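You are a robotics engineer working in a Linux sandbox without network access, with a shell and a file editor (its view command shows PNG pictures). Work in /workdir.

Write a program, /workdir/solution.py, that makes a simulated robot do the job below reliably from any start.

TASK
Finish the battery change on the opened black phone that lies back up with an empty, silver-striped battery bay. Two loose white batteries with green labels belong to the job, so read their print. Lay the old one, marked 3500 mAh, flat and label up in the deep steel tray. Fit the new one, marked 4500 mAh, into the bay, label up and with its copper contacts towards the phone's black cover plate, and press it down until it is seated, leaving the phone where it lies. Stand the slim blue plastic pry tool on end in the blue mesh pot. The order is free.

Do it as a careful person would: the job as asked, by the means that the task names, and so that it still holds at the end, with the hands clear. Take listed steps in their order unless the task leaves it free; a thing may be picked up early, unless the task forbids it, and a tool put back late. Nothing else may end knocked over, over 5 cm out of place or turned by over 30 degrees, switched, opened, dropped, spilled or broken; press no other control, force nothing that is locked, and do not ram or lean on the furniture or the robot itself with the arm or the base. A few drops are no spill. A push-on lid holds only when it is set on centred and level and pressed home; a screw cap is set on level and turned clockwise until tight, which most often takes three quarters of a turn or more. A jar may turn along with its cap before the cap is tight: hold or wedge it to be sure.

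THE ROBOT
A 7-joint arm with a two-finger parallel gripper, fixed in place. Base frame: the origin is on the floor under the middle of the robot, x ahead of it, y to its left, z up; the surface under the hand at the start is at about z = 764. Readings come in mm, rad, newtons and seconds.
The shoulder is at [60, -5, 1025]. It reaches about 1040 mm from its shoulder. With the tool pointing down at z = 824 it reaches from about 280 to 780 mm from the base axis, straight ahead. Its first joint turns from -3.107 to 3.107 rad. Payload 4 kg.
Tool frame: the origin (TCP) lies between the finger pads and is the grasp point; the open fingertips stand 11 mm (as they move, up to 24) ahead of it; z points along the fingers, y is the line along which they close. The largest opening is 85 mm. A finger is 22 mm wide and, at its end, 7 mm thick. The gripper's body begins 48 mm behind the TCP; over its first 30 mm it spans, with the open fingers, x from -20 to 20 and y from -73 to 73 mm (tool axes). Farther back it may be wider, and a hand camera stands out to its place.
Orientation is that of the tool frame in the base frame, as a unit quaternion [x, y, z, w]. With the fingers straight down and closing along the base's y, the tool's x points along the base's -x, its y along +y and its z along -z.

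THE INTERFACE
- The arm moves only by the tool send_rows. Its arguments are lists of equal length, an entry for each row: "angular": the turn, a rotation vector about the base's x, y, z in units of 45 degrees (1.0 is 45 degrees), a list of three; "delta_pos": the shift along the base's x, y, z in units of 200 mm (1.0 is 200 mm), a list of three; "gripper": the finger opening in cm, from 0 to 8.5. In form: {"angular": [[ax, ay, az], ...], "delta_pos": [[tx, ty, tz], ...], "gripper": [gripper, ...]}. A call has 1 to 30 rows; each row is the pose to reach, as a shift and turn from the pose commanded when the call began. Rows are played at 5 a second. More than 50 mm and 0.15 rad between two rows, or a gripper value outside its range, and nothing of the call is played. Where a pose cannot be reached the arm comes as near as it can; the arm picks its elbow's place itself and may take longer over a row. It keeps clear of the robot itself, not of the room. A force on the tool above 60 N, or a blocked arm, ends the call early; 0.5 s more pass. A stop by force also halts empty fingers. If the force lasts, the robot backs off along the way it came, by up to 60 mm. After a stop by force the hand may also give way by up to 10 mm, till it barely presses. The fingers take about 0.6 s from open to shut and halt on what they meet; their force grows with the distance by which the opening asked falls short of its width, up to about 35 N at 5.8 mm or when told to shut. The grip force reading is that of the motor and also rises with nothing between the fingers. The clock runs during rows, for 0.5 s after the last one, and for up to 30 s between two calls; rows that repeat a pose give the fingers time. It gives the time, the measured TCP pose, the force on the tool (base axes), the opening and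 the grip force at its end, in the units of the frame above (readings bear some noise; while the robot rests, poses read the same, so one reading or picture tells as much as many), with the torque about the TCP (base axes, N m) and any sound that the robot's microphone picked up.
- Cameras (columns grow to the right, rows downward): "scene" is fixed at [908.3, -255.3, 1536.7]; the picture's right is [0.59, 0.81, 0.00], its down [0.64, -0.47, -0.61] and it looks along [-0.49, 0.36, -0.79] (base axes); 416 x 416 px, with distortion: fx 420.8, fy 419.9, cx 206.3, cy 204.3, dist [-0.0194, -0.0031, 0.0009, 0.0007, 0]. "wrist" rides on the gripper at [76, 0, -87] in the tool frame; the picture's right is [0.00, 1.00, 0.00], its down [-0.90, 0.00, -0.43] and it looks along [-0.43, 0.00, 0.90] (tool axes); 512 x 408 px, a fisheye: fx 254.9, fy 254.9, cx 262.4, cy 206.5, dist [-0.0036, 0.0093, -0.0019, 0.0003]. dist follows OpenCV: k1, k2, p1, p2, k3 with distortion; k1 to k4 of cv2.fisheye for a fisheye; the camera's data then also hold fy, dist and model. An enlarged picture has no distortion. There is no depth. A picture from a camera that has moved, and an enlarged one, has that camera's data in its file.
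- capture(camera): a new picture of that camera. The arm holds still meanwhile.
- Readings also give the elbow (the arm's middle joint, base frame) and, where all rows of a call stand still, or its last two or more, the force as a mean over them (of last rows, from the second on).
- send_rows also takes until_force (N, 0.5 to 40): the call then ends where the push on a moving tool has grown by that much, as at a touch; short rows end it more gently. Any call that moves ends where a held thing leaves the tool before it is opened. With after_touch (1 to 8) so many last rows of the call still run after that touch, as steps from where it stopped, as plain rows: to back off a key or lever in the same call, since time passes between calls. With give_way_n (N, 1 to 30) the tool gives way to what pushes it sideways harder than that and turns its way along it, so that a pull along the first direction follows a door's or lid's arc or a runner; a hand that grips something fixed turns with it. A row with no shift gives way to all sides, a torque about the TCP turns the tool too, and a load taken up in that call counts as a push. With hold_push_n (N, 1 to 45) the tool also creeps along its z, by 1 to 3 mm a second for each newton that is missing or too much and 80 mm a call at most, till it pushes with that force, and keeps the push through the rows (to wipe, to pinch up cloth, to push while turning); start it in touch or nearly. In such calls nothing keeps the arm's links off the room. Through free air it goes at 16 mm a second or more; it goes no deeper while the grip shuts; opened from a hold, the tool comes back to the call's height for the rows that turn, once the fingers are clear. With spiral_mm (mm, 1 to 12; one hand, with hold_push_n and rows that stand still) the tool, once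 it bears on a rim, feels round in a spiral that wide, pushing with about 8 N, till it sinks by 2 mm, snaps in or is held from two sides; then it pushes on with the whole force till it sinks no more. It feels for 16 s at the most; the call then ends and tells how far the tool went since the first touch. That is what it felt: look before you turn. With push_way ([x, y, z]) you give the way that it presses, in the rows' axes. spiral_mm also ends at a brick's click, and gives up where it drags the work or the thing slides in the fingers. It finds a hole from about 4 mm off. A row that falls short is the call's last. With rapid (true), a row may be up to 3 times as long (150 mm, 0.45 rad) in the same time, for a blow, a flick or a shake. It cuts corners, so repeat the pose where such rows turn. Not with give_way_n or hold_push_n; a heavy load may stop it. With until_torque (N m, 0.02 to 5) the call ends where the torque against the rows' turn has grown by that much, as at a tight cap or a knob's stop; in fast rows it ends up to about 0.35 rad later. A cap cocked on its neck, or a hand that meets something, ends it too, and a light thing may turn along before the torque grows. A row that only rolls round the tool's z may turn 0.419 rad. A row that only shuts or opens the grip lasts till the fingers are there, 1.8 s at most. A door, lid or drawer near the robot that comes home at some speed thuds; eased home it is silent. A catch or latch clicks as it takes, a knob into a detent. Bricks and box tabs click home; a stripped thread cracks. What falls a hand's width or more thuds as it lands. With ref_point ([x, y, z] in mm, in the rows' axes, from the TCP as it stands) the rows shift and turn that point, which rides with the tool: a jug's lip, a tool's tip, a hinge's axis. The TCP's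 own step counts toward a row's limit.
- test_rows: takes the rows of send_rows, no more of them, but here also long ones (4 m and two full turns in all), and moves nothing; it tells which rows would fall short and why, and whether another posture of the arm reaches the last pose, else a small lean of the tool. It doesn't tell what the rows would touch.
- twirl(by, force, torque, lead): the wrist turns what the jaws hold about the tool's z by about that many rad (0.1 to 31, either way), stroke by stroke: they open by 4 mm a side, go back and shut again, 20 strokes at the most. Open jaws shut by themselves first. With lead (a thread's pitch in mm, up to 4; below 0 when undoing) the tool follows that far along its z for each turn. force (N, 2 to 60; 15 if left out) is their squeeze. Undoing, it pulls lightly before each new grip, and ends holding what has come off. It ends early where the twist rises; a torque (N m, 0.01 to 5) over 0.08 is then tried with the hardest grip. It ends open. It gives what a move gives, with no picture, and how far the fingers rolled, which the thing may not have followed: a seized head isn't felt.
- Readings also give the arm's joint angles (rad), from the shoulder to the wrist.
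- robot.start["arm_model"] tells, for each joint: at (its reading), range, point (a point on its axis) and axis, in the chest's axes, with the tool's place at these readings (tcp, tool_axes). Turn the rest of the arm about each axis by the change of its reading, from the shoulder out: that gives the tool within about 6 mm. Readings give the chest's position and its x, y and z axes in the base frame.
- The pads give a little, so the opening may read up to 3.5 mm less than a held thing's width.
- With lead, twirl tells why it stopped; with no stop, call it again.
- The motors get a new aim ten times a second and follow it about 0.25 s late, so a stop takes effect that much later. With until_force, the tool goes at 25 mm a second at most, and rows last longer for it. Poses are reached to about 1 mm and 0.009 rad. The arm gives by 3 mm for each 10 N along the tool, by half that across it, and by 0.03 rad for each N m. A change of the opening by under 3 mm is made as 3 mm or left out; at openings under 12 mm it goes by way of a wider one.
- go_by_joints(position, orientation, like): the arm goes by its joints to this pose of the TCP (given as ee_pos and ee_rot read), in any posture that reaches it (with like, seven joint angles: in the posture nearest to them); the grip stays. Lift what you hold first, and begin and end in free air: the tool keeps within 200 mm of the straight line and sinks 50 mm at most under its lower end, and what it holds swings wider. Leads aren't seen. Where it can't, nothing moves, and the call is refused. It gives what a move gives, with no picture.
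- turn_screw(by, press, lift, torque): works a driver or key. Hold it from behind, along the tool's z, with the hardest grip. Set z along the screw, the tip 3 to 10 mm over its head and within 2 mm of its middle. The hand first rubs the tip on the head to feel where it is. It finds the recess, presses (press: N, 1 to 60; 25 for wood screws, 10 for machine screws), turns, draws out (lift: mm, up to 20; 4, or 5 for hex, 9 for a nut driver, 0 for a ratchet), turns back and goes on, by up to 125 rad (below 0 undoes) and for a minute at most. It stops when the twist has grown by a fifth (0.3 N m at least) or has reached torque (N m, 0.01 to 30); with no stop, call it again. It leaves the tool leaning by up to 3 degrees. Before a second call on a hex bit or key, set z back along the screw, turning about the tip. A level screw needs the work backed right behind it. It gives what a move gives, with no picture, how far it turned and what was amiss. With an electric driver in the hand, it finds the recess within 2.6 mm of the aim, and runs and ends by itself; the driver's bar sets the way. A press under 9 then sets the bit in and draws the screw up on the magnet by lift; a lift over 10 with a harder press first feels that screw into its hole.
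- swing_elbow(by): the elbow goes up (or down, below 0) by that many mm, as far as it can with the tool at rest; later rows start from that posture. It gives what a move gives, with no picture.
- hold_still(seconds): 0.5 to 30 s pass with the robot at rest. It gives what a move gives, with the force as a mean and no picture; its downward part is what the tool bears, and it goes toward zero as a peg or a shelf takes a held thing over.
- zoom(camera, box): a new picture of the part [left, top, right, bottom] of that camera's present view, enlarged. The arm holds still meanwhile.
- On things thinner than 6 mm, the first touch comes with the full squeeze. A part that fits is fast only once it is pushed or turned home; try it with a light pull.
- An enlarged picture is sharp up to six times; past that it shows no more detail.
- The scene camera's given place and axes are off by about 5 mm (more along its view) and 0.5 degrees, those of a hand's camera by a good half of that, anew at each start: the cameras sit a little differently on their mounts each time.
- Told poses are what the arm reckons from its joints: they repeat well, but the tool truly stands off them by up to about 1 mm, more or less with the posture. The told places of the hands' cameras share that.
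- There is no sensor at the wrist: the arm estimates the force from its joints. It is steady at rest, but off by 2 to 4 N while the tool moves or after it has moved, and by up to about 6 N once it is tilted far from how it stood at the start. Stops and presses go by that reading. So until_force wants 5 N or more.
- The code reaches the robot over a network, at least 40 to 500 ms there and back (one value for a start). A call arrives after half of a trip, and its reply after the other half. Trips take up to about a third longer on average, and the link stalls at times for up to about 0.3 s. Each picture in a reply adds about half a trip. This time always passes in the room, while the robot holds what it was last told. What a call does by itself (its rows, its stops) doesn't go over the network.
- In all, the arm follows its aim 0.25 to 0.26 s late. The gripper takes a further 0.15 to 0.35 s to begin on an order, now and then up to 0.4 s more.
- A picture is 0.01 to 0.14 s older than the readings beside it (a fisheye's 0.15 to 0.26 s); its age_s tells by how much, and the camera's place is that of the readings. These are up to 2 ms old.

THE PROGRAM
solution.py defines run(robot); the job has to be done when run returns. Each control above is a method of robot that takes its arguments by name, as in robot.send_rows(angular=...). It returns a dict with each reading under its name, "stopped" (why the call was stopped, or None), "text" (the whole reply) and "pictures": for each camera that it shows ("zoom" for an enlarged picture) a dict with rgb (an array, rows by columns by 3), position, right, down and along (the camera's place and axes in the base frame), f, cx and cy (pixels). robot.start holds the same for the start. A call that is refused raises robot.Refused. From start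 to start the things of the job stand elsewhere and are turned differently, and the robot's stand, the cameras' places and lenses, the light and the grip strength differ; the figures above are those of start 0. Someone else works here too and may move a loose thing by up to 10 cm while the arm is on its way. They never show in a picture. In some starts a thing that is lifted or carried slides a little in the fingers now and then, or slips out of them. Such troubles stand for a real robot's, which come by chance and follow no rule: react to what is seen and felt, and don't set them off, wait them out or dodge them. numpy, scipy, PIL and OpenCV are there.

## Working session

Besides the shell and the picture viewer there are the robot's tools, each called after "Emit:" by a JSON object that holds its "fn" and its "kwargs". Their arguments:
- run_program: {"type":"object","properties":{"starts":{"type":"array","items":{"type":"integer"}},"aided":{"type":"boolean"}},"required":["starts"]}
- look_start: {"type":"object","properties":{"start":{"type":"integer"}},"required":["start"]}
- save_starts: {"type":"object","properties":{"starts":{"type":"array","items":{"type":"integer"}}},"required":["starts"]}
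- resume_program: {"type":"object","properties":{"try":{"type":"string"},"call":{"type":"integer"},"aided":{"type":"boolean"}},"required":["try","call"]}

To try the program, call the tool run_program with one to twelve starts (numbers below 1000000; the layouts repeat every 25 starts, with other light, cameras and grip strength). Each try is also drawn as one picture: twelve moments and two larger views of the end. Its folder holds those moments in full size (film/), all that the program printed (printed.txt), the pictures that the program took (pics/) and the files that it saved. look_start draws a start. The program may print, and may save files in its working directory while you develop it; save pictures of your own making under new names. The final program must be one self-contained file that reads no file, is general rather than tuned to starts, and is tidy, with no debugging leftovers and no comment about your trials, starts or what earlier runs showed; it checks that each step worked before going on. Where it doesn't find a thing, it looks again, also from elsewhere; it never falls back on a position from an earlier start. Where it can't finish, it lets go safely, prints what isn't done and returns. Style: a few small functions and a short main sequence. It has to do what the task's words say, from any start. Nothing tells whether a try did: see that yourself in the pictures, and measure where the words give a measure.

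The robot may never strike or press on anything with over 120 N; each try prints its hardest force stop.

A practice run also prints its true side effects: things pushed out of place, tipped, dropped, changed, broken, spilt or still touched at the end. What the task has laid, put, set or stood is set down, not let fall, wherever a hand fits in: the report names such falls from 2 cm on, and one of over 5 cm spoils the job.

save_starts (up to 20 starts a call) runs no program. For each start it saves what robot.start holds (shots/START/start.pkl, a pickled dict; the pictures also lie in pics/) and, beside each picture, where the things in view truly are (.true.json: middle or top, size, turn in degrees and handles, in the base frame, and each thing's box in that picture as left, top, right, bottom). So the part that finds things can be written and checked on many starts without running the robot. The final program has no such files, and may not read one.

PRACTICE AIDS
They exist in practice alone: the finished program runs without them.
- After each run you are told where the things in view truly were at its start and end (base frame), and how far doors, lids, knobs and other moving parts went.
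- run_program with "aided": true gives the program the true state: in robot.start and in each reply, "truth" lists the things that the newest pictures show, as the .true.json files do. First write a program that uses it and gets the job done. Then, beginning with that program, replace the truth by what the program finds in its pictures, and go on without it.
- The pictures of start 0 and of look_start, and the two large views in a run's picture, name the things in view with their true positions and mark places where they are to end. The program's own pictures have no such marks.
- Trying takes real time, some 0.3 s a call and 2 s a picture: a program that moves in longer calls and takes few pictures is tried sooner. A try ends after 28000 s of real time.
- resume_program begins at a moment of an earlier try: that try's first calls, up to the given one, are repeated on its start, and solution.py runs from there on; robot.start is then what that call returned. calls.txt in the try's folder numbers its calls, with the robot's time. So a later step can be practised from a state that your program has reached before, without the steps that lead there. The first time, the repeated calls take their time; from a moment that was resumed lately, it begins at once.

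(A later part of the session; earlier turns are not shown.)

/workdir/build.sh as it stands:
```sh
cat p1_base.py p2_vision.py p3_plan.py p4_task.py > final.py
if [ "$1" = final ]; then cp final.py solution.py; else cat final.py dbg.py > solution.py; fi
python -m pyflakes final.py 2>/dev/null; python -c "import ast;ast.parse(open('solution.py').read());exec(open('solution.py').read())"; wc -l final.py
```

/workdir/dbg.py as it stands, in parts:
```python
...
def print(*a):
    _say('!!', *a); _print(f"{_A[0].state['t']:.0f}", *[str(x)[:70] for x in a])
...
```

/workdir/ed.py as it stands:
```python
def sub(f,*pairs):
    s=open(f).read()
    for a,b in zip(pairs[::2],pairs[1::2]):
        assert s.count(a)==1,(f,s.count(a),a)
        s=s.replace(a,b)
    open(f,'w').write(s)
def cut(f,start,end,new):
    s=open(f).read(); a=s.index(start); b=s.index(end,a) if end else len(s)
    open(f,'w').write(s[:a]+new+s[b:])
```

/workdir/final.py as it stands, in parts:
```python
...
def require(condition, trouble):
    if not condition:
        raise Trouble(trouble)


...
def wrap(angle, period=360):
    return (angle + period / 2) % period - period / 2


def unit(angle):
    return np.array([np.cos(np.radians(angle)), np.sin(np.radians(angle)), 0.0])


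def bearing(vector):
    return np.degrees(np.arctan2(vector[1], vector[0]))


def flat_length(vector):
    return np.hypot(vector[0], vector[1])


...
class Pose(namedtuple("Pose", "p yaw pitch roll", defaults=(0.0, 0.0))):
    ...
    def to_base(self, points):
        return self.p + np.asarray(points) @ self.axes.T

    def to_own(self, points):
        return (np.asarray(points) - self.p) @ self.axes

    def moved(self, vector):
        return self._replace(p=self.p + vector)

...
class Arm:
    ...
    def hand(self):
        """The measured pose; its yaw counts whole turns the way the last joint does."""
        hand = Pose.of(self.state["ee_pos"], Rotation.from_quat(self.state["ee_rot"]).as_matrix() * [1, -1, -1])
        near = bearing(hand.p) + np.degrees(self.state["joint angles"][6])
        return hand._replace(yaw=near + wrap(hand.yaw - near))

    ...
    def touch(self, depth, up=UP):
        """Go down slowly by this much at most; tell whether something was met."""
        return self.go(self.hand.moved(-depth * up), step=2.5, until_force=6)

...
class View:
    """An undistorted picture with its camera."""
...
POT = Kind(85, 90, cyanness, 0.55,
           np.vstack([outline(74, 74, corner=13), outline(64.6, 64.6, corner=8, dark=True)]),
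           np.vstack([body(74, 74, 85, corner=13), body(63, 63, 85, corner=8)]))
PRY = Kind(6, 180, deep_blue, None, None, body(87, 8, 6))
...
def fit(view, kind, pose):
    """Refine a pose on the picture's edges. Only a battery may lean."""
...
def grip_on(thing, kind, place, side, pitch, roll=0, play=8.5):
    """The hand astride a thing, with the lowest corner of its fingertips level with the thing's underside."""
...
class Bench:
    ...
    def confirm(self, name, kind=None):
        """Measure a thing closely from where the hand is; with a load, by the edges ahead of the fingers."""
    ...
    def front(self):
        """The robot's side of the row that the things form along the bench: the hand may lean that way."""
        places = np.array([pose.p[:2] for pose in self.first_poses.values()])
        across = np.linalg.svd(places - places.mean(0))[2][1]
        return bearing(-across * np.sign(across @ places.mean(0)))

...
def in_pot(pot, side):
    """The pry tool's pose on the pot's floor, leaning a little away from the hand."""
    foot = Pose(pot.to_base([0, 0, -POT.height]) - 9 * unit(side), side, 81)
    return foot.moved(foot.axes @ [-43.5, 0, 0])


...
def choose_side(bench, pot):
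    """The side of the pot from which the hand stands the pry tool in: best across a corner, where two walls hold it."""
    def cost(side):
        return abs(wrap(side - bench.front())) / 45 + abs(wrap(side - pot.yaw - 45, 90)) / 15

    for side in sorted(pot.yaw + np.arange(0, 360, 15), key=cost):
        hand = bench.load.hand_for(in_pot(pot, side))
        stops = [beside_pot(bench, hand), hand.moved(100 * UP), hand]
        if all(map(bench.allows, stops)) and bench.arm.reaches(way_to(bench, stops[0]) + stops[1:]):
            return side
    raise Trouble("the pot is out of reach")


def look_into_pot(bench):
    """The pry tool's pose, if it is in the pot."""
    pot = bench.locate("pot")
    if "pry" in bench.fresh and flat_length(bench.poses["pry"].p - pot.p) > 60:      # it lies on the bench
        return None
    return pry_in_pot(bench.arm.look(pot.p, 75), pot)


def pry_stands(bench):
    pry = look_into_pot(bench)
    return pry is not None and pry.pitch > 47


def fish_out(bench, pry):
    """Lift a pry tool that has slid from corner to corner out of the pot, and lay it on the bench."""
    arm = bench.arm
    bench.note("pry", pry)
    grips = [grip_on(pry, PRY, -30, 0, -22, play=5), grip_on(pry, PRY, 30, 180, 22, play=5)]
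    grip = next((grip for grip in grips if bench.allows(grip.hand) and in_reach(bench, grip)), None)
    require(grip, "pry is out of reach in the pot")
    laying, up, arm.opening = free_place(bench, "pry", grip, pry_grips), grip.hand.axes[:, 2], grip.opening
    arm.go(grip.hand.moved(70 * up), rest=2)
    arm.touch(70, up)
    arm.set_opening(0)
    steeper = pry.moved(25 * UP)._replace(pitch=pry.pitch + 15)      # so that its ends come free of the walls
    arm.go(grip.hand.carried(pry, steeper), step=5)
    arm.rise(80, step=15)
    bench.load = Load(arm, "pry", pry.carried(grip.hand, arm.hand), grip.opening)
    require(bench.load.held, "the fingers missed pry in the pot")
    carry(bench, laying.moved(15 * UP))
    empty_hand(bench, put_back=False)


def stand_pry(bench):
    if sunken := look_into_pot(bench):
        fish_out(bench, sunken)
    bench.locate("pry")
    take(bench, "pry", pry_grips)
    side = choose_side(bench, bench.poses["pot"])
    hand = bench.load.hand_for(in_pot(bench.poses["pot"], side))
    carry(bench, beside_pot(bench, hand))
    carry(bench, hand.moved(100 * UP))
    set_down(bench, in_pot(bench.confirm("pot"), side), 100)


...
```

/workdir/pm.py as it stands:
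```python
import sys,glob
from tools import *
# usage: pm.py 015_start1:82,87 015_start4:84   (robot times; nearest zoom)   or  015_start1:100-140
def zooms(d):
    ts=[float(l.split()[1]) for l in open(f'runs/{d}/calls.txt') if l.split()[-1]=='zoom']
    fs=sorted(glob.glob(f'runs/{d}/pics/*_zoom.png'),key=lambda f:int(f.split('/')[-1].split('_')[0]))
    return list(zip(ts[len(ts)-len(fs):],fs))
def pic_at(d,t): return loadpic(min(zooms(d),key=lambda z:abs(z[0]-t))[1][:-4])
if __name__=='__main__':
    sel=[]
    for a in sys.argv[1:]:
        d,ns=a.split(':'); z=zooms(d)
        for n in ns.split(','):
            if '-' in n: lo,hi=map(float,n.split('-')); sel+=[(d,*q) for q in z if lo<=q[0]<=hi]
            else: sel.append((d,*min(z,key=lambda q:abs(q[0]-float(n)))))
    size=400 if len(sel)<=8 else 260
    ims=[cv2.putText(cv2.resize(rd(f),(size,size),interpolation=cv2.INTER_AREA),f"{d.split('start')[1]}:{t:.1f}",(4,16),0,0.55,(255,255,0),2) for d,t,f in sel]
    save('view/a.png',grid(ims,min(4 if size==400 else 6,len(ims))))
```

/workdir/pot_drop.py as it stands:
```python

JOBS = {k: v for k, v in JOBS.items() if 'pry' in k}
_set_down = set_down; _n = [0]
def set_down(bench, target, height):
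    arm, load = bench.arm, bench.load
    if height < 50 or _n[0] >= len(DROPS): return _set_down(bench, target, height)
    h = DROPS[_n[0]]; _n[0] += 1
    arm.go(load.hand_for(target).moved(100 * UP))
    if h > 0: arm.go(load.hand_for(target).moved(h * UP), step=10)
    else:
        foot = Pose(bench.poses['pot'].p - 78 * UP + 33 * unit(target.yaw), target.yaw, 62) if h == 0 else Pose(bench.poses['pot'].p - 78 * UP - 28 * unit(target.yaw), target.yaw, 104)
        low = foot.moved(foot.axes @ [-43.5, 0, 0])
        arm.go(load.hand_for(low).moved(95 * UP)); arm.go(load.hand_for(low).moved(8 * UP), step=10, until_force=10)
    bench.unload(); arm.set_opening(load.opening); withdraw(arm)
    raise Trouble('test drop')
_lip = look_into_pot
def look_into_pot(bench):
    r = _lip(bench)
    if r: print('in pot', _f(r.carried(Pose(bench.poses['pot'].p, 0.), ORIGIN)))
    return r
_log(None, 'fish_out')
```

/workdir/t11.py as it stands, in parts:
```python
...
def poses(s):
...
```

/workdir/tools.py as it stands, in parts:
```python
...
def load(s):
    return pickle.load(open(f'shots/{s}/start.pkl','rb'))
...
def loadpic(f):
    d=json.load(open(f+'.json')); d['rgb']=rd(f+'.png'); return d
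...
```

View /workdir/view/a.png

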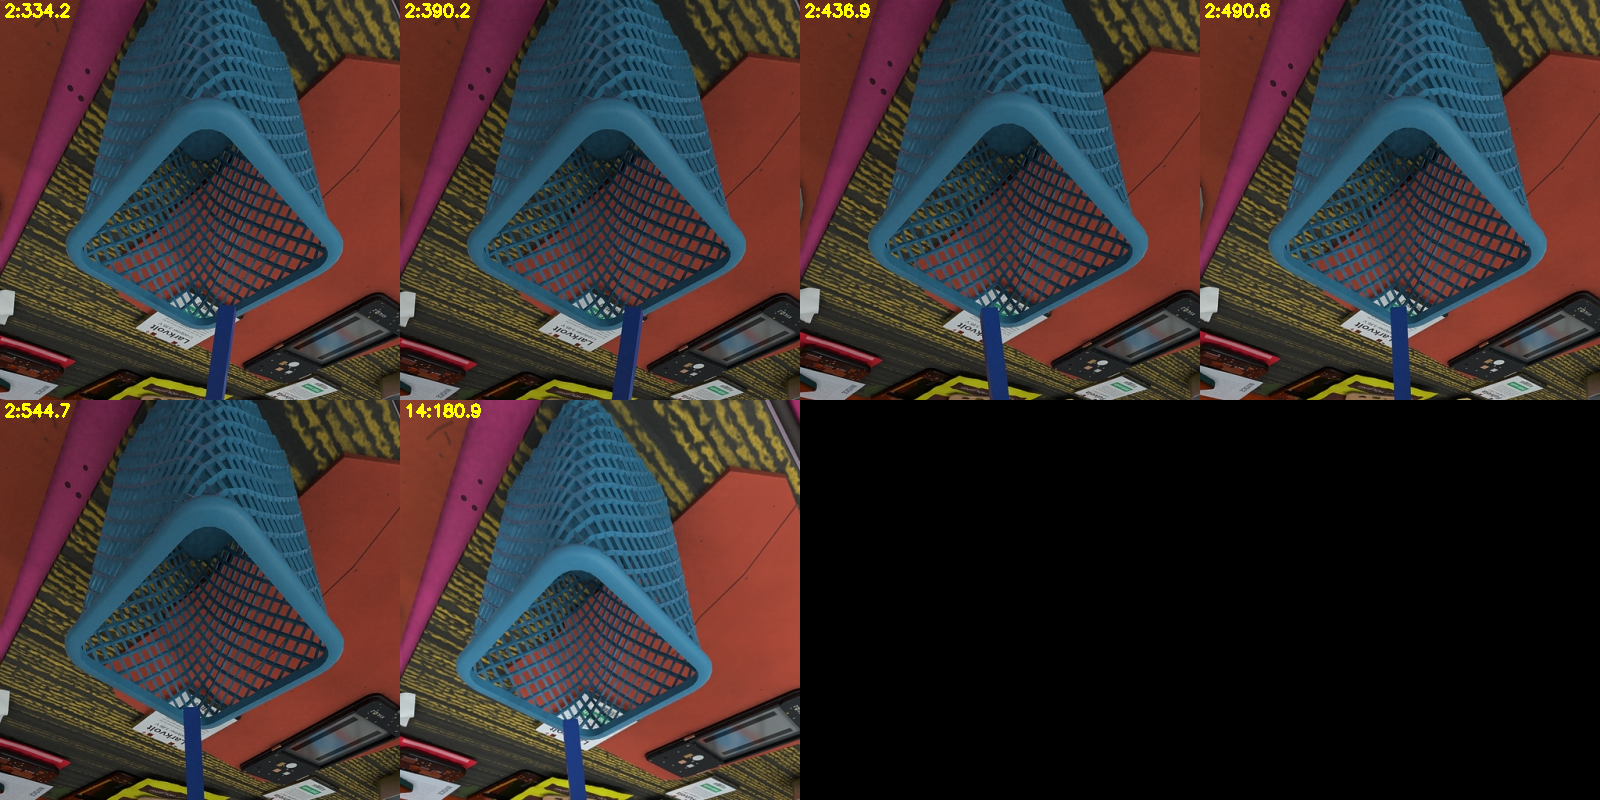

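```bash
cd /workdir && cat > t_pot.py <<'EOF'
import sys,glob,re
from final import *
from tools import loadpic
from pm import zooms
from multiprocessing import Pool
def one(d):
    out=[]; pot=None; z=zooms(d)
    for l in open(f'runs/{d}/log.txt'):
        m=re.match(r'(\d+) choose_side \[(.*?)\] (\S+)',l)
        if m: pot=Pose(np.array(m[2].split(),float),float(m[3])); t0=float(m[1])
        else: continue
        for t,f in z:
            if not t0<t<t0+25: continue
            v=View(loadpic(f[:-4]))
            if 900<v.eye[2]<965 and 100<flat_length(v.eye-pot.p)<150:
                res=[]
                for kind in POT, POT._replace(edges=POT.edges[np.sum((pot.to_own(v.eye)-POT.edges[:,:3])*POT.edges[:,3:],1)>0]):
                    best=max((fit(v,kind,pot.moved([x,y,0])) for x,y in product((0,6,-6),repeat=2)),key=lambda f:f.seen)
                    wrong=0
                    for a in range(0,360,60):
                        g=pot.moved(26*unit(a)); ff=fit(v,kind,g)
                        if np.linalg.norm(ff.pose.p-pot.p)>6: wrong=max(wrong,ff.seen)
                    res.append(f"{best.seen:.2f}/{wrong:.2f}/{np.linalg.norm(best.pose.p-pot.p):.1f}")
                out.append(f"{d[:3]}/{d[9:]} {t:.0f} {wrap(bearing(v.eye-pot.p)-pot.yaw,90):.0f} "+' '.join(res)); break
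    return out[:3]
ds=[x[5:] for r in ('038','040','041','032') for x in sorted(glob.glob(f'runs/{r}_start*'))]
with Pool(4) as P: print('\n'.join(sum(P.map(one,ds),[])))
EOF
timeout 550 python t_pot.py
```

```text
038/2 204 -45 0.56/0.22/3.6 0.92/0.36/2.7
038/27 160 -21 0.00/0.00/0.0 0.00/0.00/0.0
038/27 265 -17 0.00/0.01/0.0 0.00/0.00/0.0
038/4 145 30 0.58/0.29/0.6 0.95/0.40/0.8
040/12 116 -30 0.58/0.28/4.6 0.96/0.40/1.8
040/22 65 -16 0.00/0.00/0.0 0.00/0.00/0.0
040/22 171 45 0.56/0.28/4.5 0.94/0.41/4.1
040/4 108 -9 0.00/0.00/0.0 0.00/0.00/0.0
041/14 82 -45 0.60/0.24/10.5 0.96/0.38/11.3
041/14 181 45 0.53/0.22/10.8 0.92/0.31/11.3
041/14 232 19 0.00/0.02/0.0 0.00/0.00/0.0
041/2 58 -15 0.00/0.00/0.0 0.00/0.00/0.0
041/2 154 -44 0.54/0.26/2.9 0.94/0.40/2.9
041/2 241 44 0.56/0.26/3.2 0.96/0.37/3.0
041/4 97 -9 0.00/0.00/0.0 0.00/0.00/0.0
041/4 250 1 0.00/0.00/0.0 0.00/0.00/0.0
032/112 193 1 0.71/0.30/0.6 0.97/0.27/0.8
032/113 223 6 0.00/0.00/0.0 0.00/0.00/0.0
032/114 314 -21 0.00/0.00/0.0 0.00/0.00/0.0
032/115 180 24 0.00/0.03/0.0 0.00/0.00/0.0
032/116 206 -31 0.00/0.00/0.0 0.00/0.00/0.0
032/117 249 -1 0.71/0.30/3.3 0.97/0.36/3.4
```

```bash
cd /workdir && for d in 038_start2 038_start4 038_start27 040_start4 040_start12 040_start22 041_start2 041_start14 032_start112 032_start117; do echo "$d: $(grep -E 'choose_side|confirm pot' runs/$d/log.txt | sed -E 's/^[0-9]+ choose_side (\[[^]]*\] [^ ]*).*/top \1/; s/^[0-9]+ confirm pot -> (\[[^]]*\] [^ ]*).*/side \1/' | head -7 | tr -s ' ' | tr '\n' ';')"; done
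```

```text
038_start2: top [692.2 -41.5 849.9] 45.0;side [692.7 -42. 850.5] 44.5;
038_start4: top [763.4 -42.1 849.2] 45.2;side [764. -41.9 850. ] 45.4;
038_start27: top [692.1 -42.5 850.3] 45.2;side [692.8 -42. 850.2] 45.4;top [692.5 -41.8 850.1] 44.6;side [693.2 -42.3 850.4] 45.3;
040_start4: top [763.2 -41.9 849.6] 45.2;side [763.6 -41.8 850.1] 44.8;
040_start12: top [ 692.1 -112.1 850.8] 45.0;top [ 692.1 -112.1 850.5] 45.0;side [ 692. -114.6 852.7] 44.1;
040_start22: top [572.5 -22. 848.8] 51.5;side [572.3 -21.2 849.6] 51.1;top [572.5 -24.3 848. ] 48.4;side [573.6 -24.5 849.3] 47.9;
041_start2: top [691.8 -40.9 850.3] 44.8;top [692.3 -41.6 850.9] 45.0;side [692.9 -43. 851.6] 44.5;top [691.1 -38.7 850.5] 45.6;side [692.4 -39.7 850.9] 45.4;top [689.1 -44.6 850.6] 41.1;top [689.2 -45. 850.7] 41.1;
041_start14: top [586.1 -6.5 849.8] 44.8;side [587.2 -7.9 850.5] 45.3;top [586.5 -4.1 849.9] 41.1;top [586.6 -3.8 849.6] 41.2;side [587.1 -5. 850.7] 41.6;top [586.9 -3.3 849.3] 38.8;side [587.7 -4.3 850.7] 39.4;
032_start112: top [ 692.6 -112.1 850.3] 45.1;side [ 693.6 -112.9 851. ] 45.0;
032_start117: top [763.1 -42.9 850.8] 45.0;side [764.3 -42.7 850.8] 45.0;
```

```bash
cd /workdir && for d in 041_start4 041_start2 041_start14; do grep -E -A2 "^[0-9]+ free_place pry" runs/$d/log.txt | grep -v '^--' | sed -E 's/open 13 ->.*//; s/ F .*//; s/touch 70 \[[^]]*\] ->/touch/; s/set_opening 0 -> None hand.* w/w/; s/free_place pry/aim/' | tr -s ' ' | paste - - - | cut -c1-170; done
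```

```text
40 aim [691.6 72.3 791.2] 71.0 0.0 0.0 open 15 -> [686.6 89.6 791.2] 60.0 0.0 0.0 	51 confirm pry -> [692.2 73.5 773. ] 71.2 0.0 0.0 	55 touch 22 [0. 0. 1.] -> True hand 
128 aim [762.7 -52.1 831.5] 89.7 17.5 -0.0 	142 touch True hand [763. -50.7 836.1] 89.3 17.5 -0.2 w 13.4	144 w 0.0
160 aim [762.6 -57.5 828.9] 89.8 14.3 0.0 	175 touch True hand [762.5 -57.5 833. ] 90.0 14.7 0.1 w 12.8	177 w 0.0
192 aim [765.4 -64.8 830.2] 90.5 15.1 0.0 	207 touch False hand [765.7 -64.6 832.1] 90.4 15.2 -0.0 w 12.8	209 w 8.0
75 aim [650.7 149.2 791.2] -78.9 0.0 0.0 open 15 -> [618.4 93.3 791.2] -30.0 0.0 0.0 	84 confirm pry -> [657.9 112.2 773. ] 101.1 0.0 0.0 	92 touch 22 [0. 0. 1.] -> True 
174 aim [690.5 -29.1 829.8] -86.3 13.7 0.0 	188 touch False hand [690.8 -29.2 831.8] -86.2 13.4 -0.3 w 12.8	190 w 5.9
264 aim [689.7 -51.5 830.4] 85.3 14.6 0.0 	279 touch False hand [690. -51.6 832.2] 85.3 14.6 0.3 w 12.8	281 w 5.9
564 aim [693.7 -35.4 829.7] -92.5 13.6 0.0 	579 touch True hand [693.7 -35.5 831.3] -92.4 13.2 -0.2 w 12.8	581 w 5.9
657 aim [691. -54.9 830.1] 91.7 13.9 -0.0 	672 touch False hand [690.8 -55.9 831. ] 91.8 13.7 -0.2 w 12.8	674 w 5.9
104 aim [586.9 6.3 829.6] -92.8 14.2 0.0 	119 touch False hand [587.6 6.1 831.8] -92.7 14.1 0.3 w 13.2	121 w 6.0
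268 aim [585.5 -12.9 830.3] -98.0 -15.9 0.0 	284 touch True hand [585.9 -12.9 833. ] -97.9 -16.1 -0.1 w 12.9	286 w 6.0
370 aim [590.6 4.9 829.6] -103.9 14.4 0.0 	385 touch True hand [590.5 5. 831.9] -104.2 14.0 0.3 w 12.9	388 w 9.6
469 aim [586.4 -14.8 831.7] -102.9 -17.3 0.0 	485 touch True hand [587.1 -14.5 834. ] -102.6 -17.2 -0.1 w 12.9	492 w 8.1
```

```bash
cd /workdir && cat runs/0{19,2?,3?,4?}_start*/log.txt 2>/dev/null | grep -E "measure -> None in hand" | awk '{w=$NF; if (w<12) c[sprintf("%.1f",int(w*5+0.5)/5)]++} END {for (k in c) print k":"c[k]}' | sort -n | tr '\n' ' '
```

```text
5.2:4 5.4:5 5.6:2 5.8:3 6.0:13 6.2:4 6.8:2 7.0:5 7.2:61 7.4:20 7.6:73 7.8:47 8.0:7 8.2:3 
```

```bash
cd /workdir && python - <<'EOF'
from ed import *
sub('p4_task.py',
'- 9 * unit(side), side, 81)','- 8 * unit(side), side, 81)',
'''stands the pry tool in: best across a corner, where two walls hold it."""
    def cost(side):
        return abs(wrap(side - bench.front())) / 45 + abs(wrap(side - pot.yaw - 45, 90)) / 15''',
'''stands the pry tool in.

    Held by its width, the tool leans firmly on one wall; held by its thickness, it needs the two of a corner.
    """
    best = pot.yaw + (45 if bench.load.width < 6.6 else 0)

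    def cost(side):
        return abs(wrap(side - bench.front())) / 45 + abs(wrap(side - best, 90)) / 15''',
'pry.pitch > 47','pry.pitch > 50',
'''    grips = [grip_on(pry, PRY, -30, 0, -22, play=5), grip_on(pry, PRY, 30, 180, 22, play=5)]
''','''    grips = [grip_on(pry, PRY, way * place, 90 - 90 * way, way * pitch, play=5)
             for (place, pitch), way in product(((-30, -22), (-24, -pry.pitch)), (1, -1))]
''',
'''    arm.touch(70, up)
''','''    arm.touch(70, up)
    require(np.linalg.norm(arm.hand.p - grip.hand.p) < 7, "there is no room for the fingers in the pot")
''',
'has slid from corner to corner out of the pot','has slid down across the pot out of it',
'''def look_into_pot(bench):''','''def open_rim(bench):
    """The pot with just those edges of its rim that the camera does not see against the pot's own mesh."""
    eye = bench.poses["pot"].to_own(bench.arm.hand.to_base(bench.arm.camera_place))
    return POT._replace(edges=POT.edges[np.sum((eye - POT.edges[:, :3]) * POT.edges[:, 3:], 1) > 0])


def look_into_pot(bench):''',
'bench.confirm("pot")','bench.confirm("pot", open_rim(bench))')
EOF
sh build.sh && (echo "DROPS=[0,-1]"; cat pot_drop.py) >> solution.py; sed -n '/the pry tool$/,/the job$/p' final.py | awk 'length>120' ; sed -n '/def in_pot/,/the job$/p' final.py | head -5
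```

```text
1152 final.py
def in_pot(pot, side):
    """The pry tool's pose on the pot's floor, leaning a little away from the hand."""
    foot = Pose(pot.to_base([0, 0, -POT.height]) - 8 * unit(side), side, 81)
    return foot.moved(foot.axes @ [-43.5, 0, 0])
```

Emit:
{"fn": "run_program", "kwargs": {"starts": [29,27]}}

```text
start 29: the program ran to its end; ended at 288 s after 158 calls; force stops 0; side effects: none; picture: runs/042_start29/film.png
truly, at the start (base frame, mm): old 3500 mAh battery middle [650.0, 297.0, 766.0], turned -45.0 degrees; inside of the steel wash tray top [495.0, 269.0, 767.0], turned 45.0 degrees; smartphone middle [648.0, 174.0, 770.0], turned 136.0 degrees; pry tool middle [692.0, 72.0, 770.0], turned -19.0 degrees; blue tool pot top [764.0, -42.0, 767.0], turned -45.0 degrees; mesh tool pot middle [764.0, -42.0, 808.0], turned -45.0 degrees; board shield middle [614.0, 139.0, 773.0], turned 136.0 degrees; small work mat top [693.0, 108.0, 767.0], turned -45.0 degrees
truly, at the end (base frame, mm): old 3500 mAh battery middle [650.0, 297.0, 766.0], turned -45.0 degrees; inside of the steel wash tray top [495.0, 269.0, 767.0], turned 45.0 degrees; smartphone middle [648.0, 174.0, 770.0], turned 136.0 degrees; pry tool middle [768.0, -41.0, 807.0], turned -38.0 degrees; blue tool pot top [776.0, -40.0, 767.0], turned -35.0 degrees; mesh tool pot middle [776.0, -40.0, 808.0], turned -35.0 degrees; small work mat top [693.0, 108.0, 767.0], turned -45.0 degrees; board shield middle [614.0, 139.0, 773.0], turned 136.0 degrees; new 4500 mAh battery middle [782.0, 125.0, 769.0], turned -45.0 degrees; display frame middle [916.0, -70.0, 767.0], turned -32.0 degrees; thick usb plug middle [906.0, -134.0, 774.0], turned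 25.0 degrees; bent tweezers middle [905.0, 37.0, 765.0], turned -36.0 degrees; bent tweezer leg middle [911.0, 36.0, 765.0], turned to -0.0 degrees (shut 0.0, open 5.0); shallow bench drawer middle [619.0, 213.0, 707.0], slid to 0.0 (shut 0.0, open 270.0); crumpled tissue middle [952.0, 89.0, 773.0], its own corners [[914.0, 84.0, 764.0], [958.0, 56.0, 765.0], [992.0, 93.0, 772.0], [949.0, 123.0, 768.0]], 86% lying open; rubber sheet middle [982.0, -113.0, 762.0], turned -45.0 degrees
truly, parts that move: earbud case lid turns from 0 (shut) to 100 (open) degrees: -0 at the start, -0 to -0 on the way, -0 at the end; heat button slides from 0 (shut) to 2 (open) mm: -0 at the start, -0 to -0 on the way, -0 at the end; vacuum button slides from 0 (shut) to 2 (open) mm: -0 at the start, -0 to -0 on the way, -0 at the end; white phone charging port slides from 0 (shut) to 0 (open) mm: 0 at the start, 0 to 0 on the way, 0 at the end; shallow bench drawer slides from 0 (shut) to 270 (open) mm: 0 at the start, 0 to 0 on the way, 0 at the end; white phone power key slides from 0 (shut) to 0 (open) mm: -0 at the start, -0 to -0 on the way, -0 at the end; bent tweezer leg turns from 0 (shut) to 5 (open) degrees: -0 at the start, -0 to -0 on the way, -0 at the end
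139 trouble: test drop
147 in pot [  7.5  -3.5 -49.5] -167.7 45.6 0.0
150 in pot [  7.8  -3.2 -49.4] -167.8 45.9 0.0
174 trouble: the fingers missed pry in the pot
182 in pot [  2.1   0.9 -52.2] -178.9 40.2 0.0
186 in pot [  2.6  -0.8 -53.2] -175.6 38.6 0.0
276 trouble: test drop
287 in pot [ -5.1  -0.3 -45.2] 49.4 56.2 -0.0
287 all done

start 27: the program ran to its end; ended at 103 s after 55 calls; force stops 0; side effects: none; picture: runs/042_start27/film.png
truly, at the start (base frame, mm): old 3500 mAh battery middle [580.0, 297.0, 766.0], turned -45.0 degrees; inside of the steel wash tray top [424.0, 242.0, 767.0], turned -128.0 degrees; smartphone middle [587.0, 178.0, 770.0], turned -39.0 degrees; pry tool middle [645.0, 61.0, 770.0], turned -103.0 degrees; blue tool pot top [693.0, -42.0, 767.0], turned -45.0 degrees; steel wash tray middle [424.0, 242.0, 779.0], turned -128.0 degrees; small work mat top [622.0, 108.0, 767.0], turned -45.0 degrees; board shield middle [617.0, 217.0, 773.0], turned -39.0 degrees; mesh tool pot middle [693.0, -42.0, 808.0], turned -45.0 degrees; shallow bench drawer middle [548.0, 213.0, 707.0], slid to 0.0 (shut 0.0, open 270.0); new 4500 mAh battery middle [712.0, 125.0, 769.0], turned -45.0 degrees; heat button middle [362.0, 393.0, 819.0], slid to -0.0 (shut 0.0, open 2.0); spare parts box middle [765.0, 368.0, 1024.0], turned -45.0 degrees; spare parts box middle [698.0, 433.0, 1024.0], turned -44.0 degrees; vacuum button middle [364.0, 392.0, 792.0], slid to -0.0 (shut 0.0, open 2.0); spare parts box middle [768.0, 370.0, 997.0], turned -46.0 degrees
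truly, at the end (base frame, mm): old 3500 mAh battery middle [580.0, 297.0, 766.0], turned -45.0 degrees; inside of the steel wash tray top [424.0, 242.0, 767.0], turned -128.0 degrees; smartphone middle [587.0, 178.0, 770.0], turned -39.0 degrees; pry tool middle [693.0, -45.0, 805.0], turned 135.0 degrees; blue tool pot top [689.0, -46.0, 767.0], turned -45.0 degrees; mesh tool pot middle [689.0, -46.0, 808.0], turned -45.0 degrees; small work mat top [622.0, 108.0, 767.0], turned -45.0 degrees; new 4500 mAh battery middle [712.0, 125.0, 769.0], turned -45.0 degrees; board shield middle [617.0, 217.0, 773.0], turned -39.0 degrees; bent tweezers middle [834.0, 37.0, 765.0], turned -36.0 degrees; display frame middle [845.0, -70.0, 767.0], turned -32.0 degrees; thick usb plug middle [835.0, -134.0, 774.0], turned 25.0 degrees; bent tweezer leg middle [841.0, 36.0, 765.0], turned to -0.0 degrees (shut 0.0, open 5.0); shallow bench drawer middle [548.0, 213.0, 707.0], slid to 0.0 (shut 0.0, open 270.0); crumpled tissue middle [881.0, 89.0, 773.0], its own corners [[843.0, 84.0, 764.0], [887.0, 56.0, 765.0], [921.0, 93.0, 772.0], [878.0, 123.0, 768.0]], 86% lying open; steel wash tray middle [424.0, 242.0, 779.0], turned -128.0 degrees
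truly, parts that move: shallow bench drawer slides from 0 (shut) to 270 (open) mm: 0 at the start, 0 to 0 on the way, 0 at the end; heat button slides from 0 (shut) to 2 (open) mm: -0 at the start, -0 to -0 on the way, -0 at the end; vacuum button slides from 0 (shut) to 2 (open) mm: -0 at the start, -0 to -0 on the way, -0 at the end; earbud case lid turns from 0 (shut) to 100 (open) degrees: -0 at the start, -0 to -0 on the way, -0 at the end; white phone charging port slides from 0 (shut) to 0 (open) mm: 0 at the start, 0 to 0 on the way, 0 at the end; white phone power key slides from 0 (shut) to 0 (open) mm: -0 at the start, -0 to -0 on the way, -0 at the end; bent tweezer leg turns from 0 (shut) to 5 (open) degrees: -0 at the start, -0 to -0 on the way, -0 at the end
94 trouble: test drop
101 in pot [  4.   -1.5 -46.9] -132.5 51.5 -0.0
101 all done
```

```bash
cd /workdir && cat build.sh && wc -l p*.py && cat p4_task.py
```

```text
cat p1_base.py p2_vision.py p3_plan.py p4_task.py > final.py
if [ "$1" = final ]; then cp final.py solution.py; else cat final.py dbg.py > solution.py; fi
python -m pyflakes final.py 2>/dev/null; python -c "import ast;ast.parse(open('solution.py').read());exec(open('solution.py').read())"; wc -l final.py
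  249 p1_base.py
  255 p2_vision.py
  230 p3_plan.py
  418 p4_task.py
   18 pm.py
   21 pot_drop.py
    9 pv.py
 1200 total


# ---------------------------------------------------------------- getting ready

def raise_arm(bench):
    bench.arm.go(overhead(bench.arm.hand, BENCH + SEARCH_HEIGHT))
    bench.arm.unwind(lookout(SEARCH_POINTS[0], SEARCH_HEIGHT))


def survey(bench):
    bench.search(THINGS, SEARCH_POINTS, SEARCH_HEIGHT)


def calibrate(bench):
    """Find how the camera sits on the hand, from the phone as it is seen from three sides."""
    arm, phone = bench.arm, bench.locate("phone")
    places, terms = [], []
    for side, pitch in (0, 0), (-60, -20), (-120, 0):
        hand = Pose(phone.p, bearing(phone.p) + side, pitch)
        arm.go(hand.moved(hand.axes @ [-20, 0, 125]), rest=2)
        places.append(bench.confirm("phone", BAY).p)
        terms.append(np.hstack([np.eye(3), arm.hand.axes]))
    solution, misfit = np.linalg.lstsq(np.vstack(terms), np.hstack(places), rcond=None)[:2]
    require(misfit[0] < 2, "the phone was moved while it was being measured")
    arm.camera_error += solution[3:]
    bench.poses["phone"] = bench.poses["phone"]._replace(p=solution[:3])


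# ---------------------------------------------------------------- picking, carrying and setting down

def any_grips(kind, pose):
    """Each way to take hold of a thing just to move it, with its cost."""
    shares, rolls = ((0, -0.4, -0.85), (0, 10, -10)) if kind is PRY else ((0, 0.35, -0.35, 0.7, -0.7), (0,))
    for side, share, pitch, roll in product((0, 90, 180, 270), shares, (0, -12, 12, -24, -36), rolls):
        grip = grip_on(pose, kind, share * np.max(kind.body @ unit(side)), side, pitch, roll, play=7)
        if grip.opening <= 85:
            yield 2 * abs(share) + abs(pitch) / 18 + abs(roll) / 5, grip


def choose_grip(bench, name, options, margin):
    """Of (cost, grip) options, the best that is clear of the bench and the neighbours and within reach, if any."""
    pose, ranked = levelled(bench.poses[name]), []
    underside = pose.to_base(THINGS[name].body)[:, 2].min() - THINGS[name].height
    for cost, grip in options:
        tips = fingertips(grip.hand, grip.opening)
        sunk = max(1.3 - grip.rise, 0) if bench.lies_over("phone", pose) else 0      # it may lie partly in the bay
        if bench.allows(grip.hand) and sunk < 1.8 and tips[:, 2].min() > underside - 2:
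            room = bench.room(name, pose, grip)
            failures = sum(np.allclose(grip.hand.axes, other.hand.axes, atol=0.05) for other in bench.tried)
            if room > margin:
                ranked.append((cost + 4 * sunk + 12 / room + bench.stray(tips) / 8 + 2 * failures, grip))
    return next((grip for _, grip in sorted(ranked, key=lambda option: option[0]) if in_reach(bench, grip)), None)


def in_reach(bench, grip):
    return bench.arm.reaches([overhead(grip.hand, TRAVEL), grip.hand.moved(30 * UP), grip.hand.moved(-5 * UP)])


def come_astride(bench, name, grip):
    """Come down round a thing until the fingertips touch; give its pose and how far short of it they stopped."""
    arm, planned = bench.arm, levelled(bench.poses[name])
    up, arm.opening = planned.axes[:, 2], grip.opening
    arm.go(overhead(grip.hand.moved(30 * up), TRAVEL))
    arm.go(grip.hand.moved(30 * up), rest=2)
    pose = levelled(bench.confirm(name))
    hand = grip.hand.carried(planned, pose)
    arm.settle(hand.moved(14 * up))
    touched = arm.touch(22 if pose.lean < 8 else 17, up)
    short = (arm.hand.p - hand.p) @ up
    if touched and name == "pry":      # its height is known only by touch
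        pose, short = pose.moved(short * UP), 0
    return pose, short, touched


def pick(bench, name, grip):
    """Grip a thing and lift it clear. Where the fingers come down in vain, later grips keep off that spot."""
    arm = bench.arm
    bench.tried.append(grip)
    pose, short, touched = come_astride(bench, name, grip)
    if short < 6:
        arm.rise(-2 * touched)
        arm.set_opening(max(grip.width - 8.5, 0))
    if short >= 6 or abs(arm.width - grip.width) > 3:
        bench.bad_spots.append(fingertips(arm.hand.moved(2 * UP), grip.opening))
        arm.set_opening(grip.opening)
        raise Trouble(f"the fingers missed {name}")
    bench.load, bench.tried = Load(arm, name, pose, grip.opening), []
    arm.rise(7, step=1.5)
    arm.rise(10, step=5, rest=2)
    bench.load.measure()


def way_to(bench, hand):
    """Stops on the lowest way to a pose on which hand and load clear everything."""
    start, load, points = bench.arm.hand, bench.load, bench.obstacles(bench.load.name)
    for z in min(start.p[2], hand.p[2]) + np.arange(0, 200, 5):
        stops = [end if end.p[2] >= z else overhead(end, z) for end in (start, hand)]
        if all(load.lowest(pose) > BENCH + 10 and load.gap(pose, points) > 8 for pose in along(stops, 20)):
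            break
    return [stop for stop in stops if stop is not start and stop is not hand] + [hand]


def carry(bench, hand):
    for stop in way_to(bench, hand):
        bench.arm.go(stop, step=25, rest=2)


def set_down(bench, target, height):
    """Lower the load onto a pose from this height above it, by touch, and let go."""
    arm, load = bench.arm, bench.load
    carry(bench, load.hand_for(target).moved(height * UP))
    load.measure()
    arm.settle(load.hand_for(target).moved(height * UP))
    if height > 15:
        arm.go(load.hand_for(target).moved(10 * UP), step=10)
    require(arm.touch(30), f"{load.name} met nothing to rest on")
    let_go(bench)


def let_go(bench):
    arm, load = bench.arm, bench.load
    bench.unload()
    arm.set_opening(load.opening)
    if load.width + 5 < arm.width < load.opening - 1:      # the fingers are caught between walls
        arm.set_opening(arm.width - 3.5)
    arm.rise(10, step=4)
    withdraw(arm)


def withdraw(arm):
    arm.go(overhead(arm.hand, max(arm.hand.p[2] + 30, TRAVEL)), step=25)


def free_place(bench, name, grip, grips):
    """The hand's pose for laying a thing held with this grip in the open, with room for the best of those grips."""
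    pose, kind, options = levelled(bench.poses[name]), THINGS[name], []
    ways = [(first.p - pose.p) * share for first in bench.first_poses.values() for share in (0.15, 0.3, 0.5, 0.75, 1)]
    for way, yaw in product(ways, range(0, 360, 15)):
        target = Pose(at_height(pose.p + way, BENCH + 3 + kind.height), yaw)
        laying, space = grip._replace(hand=grip.hand.carried(pose, target)), bench.space(name, target)
        if space > 12 and bench.allows(laying.hand):
            cost, taking = min(grips(bench, target), key=lambda option: option[0], default=(np.inf, laying))
            room = min(space, bench.room(name, target, laying), bench.room(name, target, taking))
            effort = flat_length(way) / 60 + abs(wrist_turn(laying.hand) - wrist_turn(grip.hand)) / 60
            spots = np.vstack([target.to_base(kind.body), *(fingertips(*each[:2]) for each in (laying, taking))])
            if room > 8 and bench.allows(taking.hand):
                options.append((cost + effort + 100 / room + bench.stray(spots), laying, taking))
    for _, laying, taking in sorted(options, key=lambda option: option[0])[:60]:
        if in_reach(bench, laying) and in_reach(bench, taking):
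            return laying.hand
    raise Trouble(f"there is no free place for {name}")


def take(bench, name, grips):
    """Pick a thing up with one of the grips that its job needs; where it is hemmed in, first lay it out in the open."""
    pose, margin = levelled(bench.known(name)), 7 if name == "pry" else 3
    grip = choose_grip(bench, name, grips(bench, pose), margin)
    if not grip:
        grip = choose_grip(bench, name, any_grips(THINGS[name], pose), margin / 2)
        if not grip:
            bench.bad_spots.clear()
            raise Trouble(f"there is no room to take hold of {name}")
        hand = free_place(bench, name, grip, grips)
        pick(bench, name, grip)
        set_down(bench, bench.load.pose_with(hand), 13)
        grip = choose_grip(bench, name, grips(bench, levelled(bench.locate(name))), margin)
        require(grip, f"{name} is still hemmed in")
    pick(bench, name, grip)


def empty_hand(bench, put_back):
    """Set down what is still held, at its former place or else right here, and take the hand clear."""
    arm, load = bench.arm, bench.load
    if load and load.held:
        if put_back:
            carry(bench, load.hand.moved(15 * UP))
        arm.touch(arm.hand.p[2] - BENCH)
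        return let_go(bench)
    if load:
        bench.unload()
    withdraw(arm)


# ---------------------------------------------------------------- the batteries

def battery_grips(bench, battery, sides=(0, 180)):
    """Best across its width, near its middle, with room to spare and with the camera on the open side."""
    for place, side, pitch, play in product((0, 10, -10, 20, -20), sides, (0, 12, -12), (8.5, 5.5)):
        grip = grip_on(battery, BATTERY, place, side, pitch, play=play)
        facing_back = abs(wrap(grip.hand.yaw - bench.front())) > 90
        yield abs(place) / 8 + abs(pitch) / 4 + side % 180 / 30 + 2 * (play < 8) + facing_back, grip


def bay_grips(bench, battery):
    """Those grips with which the wrist can also turn the battery to match the bay."""
    return [(cost, grip) for cost, grip in battery_grips(bench, battery, (0, 90, 180, 270))
            if bench.allows(grip.hand.carried(battery, bench.poses["phone"]))]


def touch_middle(bench, name):
    """Set the shut fingertips on the middle of a battery."""
    arm, battery = bench.arm, bench.poses[name]
    hand = Pose(battery.p + tip_reach(0) * UP, bearing(battery.p))
    arm.opening = 85
    arm.go(overhead(hand, TRAVEL))
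    arm.go(hand.moved(30 * UP - 20 * unit(hand.yaw)), rest=2)
    require(flat_length(bench.confirm(name).p - battery.p) < 5, f"{name} has been moved")
    arm.set_opening(0)
    clearance = 8 + battery.lean / 4
    arm.go(hand.moved(clearance * UP))
    require(arm.touch(clearance + 12), f"the fingers did not meet {name}")


def in_tray(bench):
    """The old battery's pose on the tray's floor: crosswise, so that the fingers have room."""
    tray = bench.poses["tray"]
    targets = [Pose(tray.p - 22 * UP, tray.yaw + side) for side in (90, -90)]
    turns = np.array([wrist_turn(bench.load.hand_for(target)) for target in targets])
    return targets[np.argmin(np.abs(turns - wrist_turn(bench.arm.hand)) + 360 * (np.abs(turns) > 160))]


def old_is_laid(bench):
    battery = bench.locate("old")
    corners = bench.known("tray").to_own(battery.to_base(BATTERY.body))
    return battery.lean < 6 and np.all(np.abs(corners[:, :2]) < [62, 47]) and corners[:, 2].max() < -10


def slide_flat(bench):
    """Draw a battery that leans in the tray down its slope, under a light push, until it is off the rim."""
    touch_middle(bench, "old")
    arm, downhill = bench.arm, unit(bearing(bench.poses["old"].axes[:, 2]))
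    arm.go(arm.hand.moved(18 * downhill), step=2, rest=2, hold_push_n=7)
    arm.rise(30, step=8)
    withdraw(arm)


def lay_old(bench):
    battery = bench.poses["old"]
    if bench.lies_over("tray", battery) and not choose_grip(bench, "old", any_grips(BATTERY, battery), 3):
        return slide_flat(bench)
    take(bench, "old", battery_grips)
    carry(bench, bench.load.hand_for(in_tray(bench)).moved(36 * UP))
    bench.confirm("tray")
    set_down(bench, in_tray(bench), 36)


def new_is_in_bay(bench):
    battery, bay = bench.locate("new"), bench.known("phone")
    corners = bay.to_own(battery.to_base(BATTERY.body))
    return np.all(np.abs(corners[:, :2]) < [41, 32]) and abs(wrap(battery.yaw - bay.yaw)) < 3


def new_is_seated(bench):
    return "snap" in bench.arm.sounds and new_is_in_bay(bench)


def press_home(bench):
    """Press on the battery's middle, harder step by step, until it snaps in."""
    arm = bench.arm
    touch_middle(bench, "new")
    for _ in range(14):
        if "snap" in arm.sounds or arm.push[2] > 48:
            break
        arm.rise(-2.5, rest=2)
    arm.rise(30, step=8)
    withdraw(arm)


def fit_new(bench):
    if not new_is_in_bay(bench):
        take(bench, "new", bay_grips)
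        hand = bench.load.hand_for(bench.poses["phone"])
        carry(bench, hand.moved(16 * UP - 68 * unit(hand.yaw)))      # held back, so that the camera sees the bay
        set_down(bench, bench.confirm("phone", BAY).moved(4 * UP), 12)
        require(new_is_in_bay(bench), "the new battery did not drop into the bay")
    press_home(bench)


# ---------------------------------------------------------------- the pry tool

def pry_grips(bench, pry):
    """Near one end with the hand leaning to the open side, so that it can be stood up without the hand lying flat."""
    for side, pitch in product((0, 180), (-30, -36, -24)):
        grip = grip_on(pry, PRY, -36.5, side, pitch)
        off_front = abs(wrap(grip.hand.yaw + 180 - bench.front()))
        if off_front < 115:
            yield off_front / 60 + abs(pitch + 32) / 6, grip


def in_pot(pot, side):
    """The pry tool's pose on the pot's floor, leaning a little away from the hand."""
    foot = Pose(pot.to_base([0, 0, -POT.height]) - 8 * unit(side), side, 81)
    return foot.moved(foot.axes @ [-43.5, 0, 0])


def beside_pot(bench, hand):
    """Where the pry tool is turned upright for a pose at the pot: low down and well away from the bench's edge."""
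    middle = np.mean([pose.p for pose in bench.first_poses.values()], 0)
    way = 110 * unit(bearing(middle - hand.p)) - 40 * unit(bench.front())
    stops = (hand.moved(way + height * UP) for height in range(20, 100, 10))
    return next((stop for stop in stops if bench.load.gap(stop, bench.obstacles("pry")) > 12), hand.moved(100 * UP))


def choose_side(bench, pot):
    """The side of the pot from which the hand stands the pry tool in.

    Held by its width, the tool leans firmly on one wall; held by its thickness, it needs the two of a corner.
    """
    best = pot.yaw + (45 if bench.load.width < 6.6 else 0)

    def cost(side):
        return abs(wrap(side - bench.front())) / 45 + abs(wrap(side - best, 90)) / 15

    for side in sorted(pot.yaw + np.arange(0, 360, 15), key=cost):
        hand = bench.load.hand_for(in_pot(pot, side))
        stops = [beside_pot(bench, hand), hand.moved(100 * UP), hand]
        if all(map(bench.allows, stops)) and bench.arm.reaches(way_to(bench, stops[0]) + stops[1:]):
            return side
    raise Trouble("the pot is out of reach")


def open_rim(bench):
    """The pot with just those edges of its rim that the camera does not see against the pot's own mesh."""
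    eye = bench.poses["pot"].to_own(bench.arm.hand.to_base(bench.arm.camera_place))
    return POT._replace(edges=POT.edges[np.sum((eye - POT.edges[:, :3]) * POT.edges[:, 3:], 1) > 0])


def look_into_pot(bench):
    """The pry tool's pose, if it is in the pot."""
    pot = bench.locate("pot")
    if "pry" in bench.fresh and flat_length(bench.poses["pry"].p - pot.p) > 60:      # it lies on the bench
        return None
    return pry_in_pot(bench.arm.look(pot.p, 75), pot)


def pry_stands(bench):
    pry = look_into_pot(bench)
    return pry is not None and pry.pitch > 50


def fish_out(bench, pry):
    """Lift a pry tool that has slid down across the pot out of it, and lay it on the bench."""
    arm = bench.arm
    bench.note("pry", pry)
    grips = [grip_on(pry, PRY, way * place, 90 - 90 * way, way * pitch, play=5)
             for (place, pitch), way in product(((-30, -22), (-24, -pry.pitch)), (1, -1))]
    grip = next((grip for grip in grips if bench.allows(grip.hand) and in_reach(bench, grip)), None)
    require(grip, "pry is out of reach in the pot")
    laying, up, arm.opening = free_place(bench, "pry", grip, pry_grips), grip.hand.axes[:, 2], grip.opening
    arm.go(grip.hand.moved(70 * up), rest=2)
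    arm.touch(70, up)
    require(np.linalg.norm(arm.hand.p - grip.hand.p) < 7, "there is no room for the fingers in the pot")
    arm.set_opening(0)
    steeper = pry.moved(25 * UP)._replace(pitch=pry.pitch + 15)      # so that its ends come free of the walls
    arm.go(grip.hand.carried(pry, steeper), step=5)
    arm.rise(80, step=15)
    bench.load = Load(arm, "pry", pry.carried(grip.hand, arm.hand), grip.opening)
    require(bench.load.held, "the fingers missed pry in the pot")
    carry(bench, laying.moved(15 * UP))
    empty_hand(bench, put_back=False)


def stand_pry(bench):
    if sunken := look_into_pot(bench):
        fish_out(bench, sunken)
    bench.locate("pry")
    take(bench, "pry", pry_grips)
    side = choose_side(bench, bench.poses["pot"])
    hand = bench.load.hand_for(in_pot(bench.poses["pot"], side))
    carry(bench, beside_pot(bench, hand))
    carry(bench, hand.moved(100 * UP))
    set_down(bench, in_pot(bench.confirm("pot", open_rim(bench)), side), 100)


# ---------------------------------------------------------------- the job

JOBS = {"the new battery is not seated in the bay": (new_is_seated, fit_new),
        "the old battery does not lie in the tray": (old_is_laid, lay_old),
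        "the pry tool does not stand in the pot": (pry_stands, stand_pry)}


def recover(bench):
    for put_back in True, True, False:
        try:
            return empty_hand(bench, put_back)
        except (Trouble, bench.arm.robot.Refused) as trouble:
            print("trouble while emptying the hand:", trouble)


def attempt(bench, step, tries):
    """Run a step until it works; after each trouble, leave the hand empty and clear."""
    for _ in range(tries):
        try:
            step(bench)
            return True
        except (Trouble, bench.arm.robot.Refused) as trouble:
            print("trouble:", trouble)
            recover(bench)
            if isinstance(trouble, Missing):
                break
    return False


def work_on(is_done, do, bench):
    """Do one part of the job unless it is done already, and see that it worked."""
    if not is_done(bench):
        do(bench)
        require(is_done(bench), "the step did not leave things as it should")


def run(robot):
    bench = Bench(Arm(robot))
    for step in raise_arm, survey, calibrate:
        attempt(bench, step, 3)
    undone = list(JOBS)
    for _ in range(3):
        undone = [job for job in undone if not attempt(bench, partial(work_on, *JOBS[job]), 6)]
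    print("\n".join("not done: " + job for job in undone) or "all done")
```

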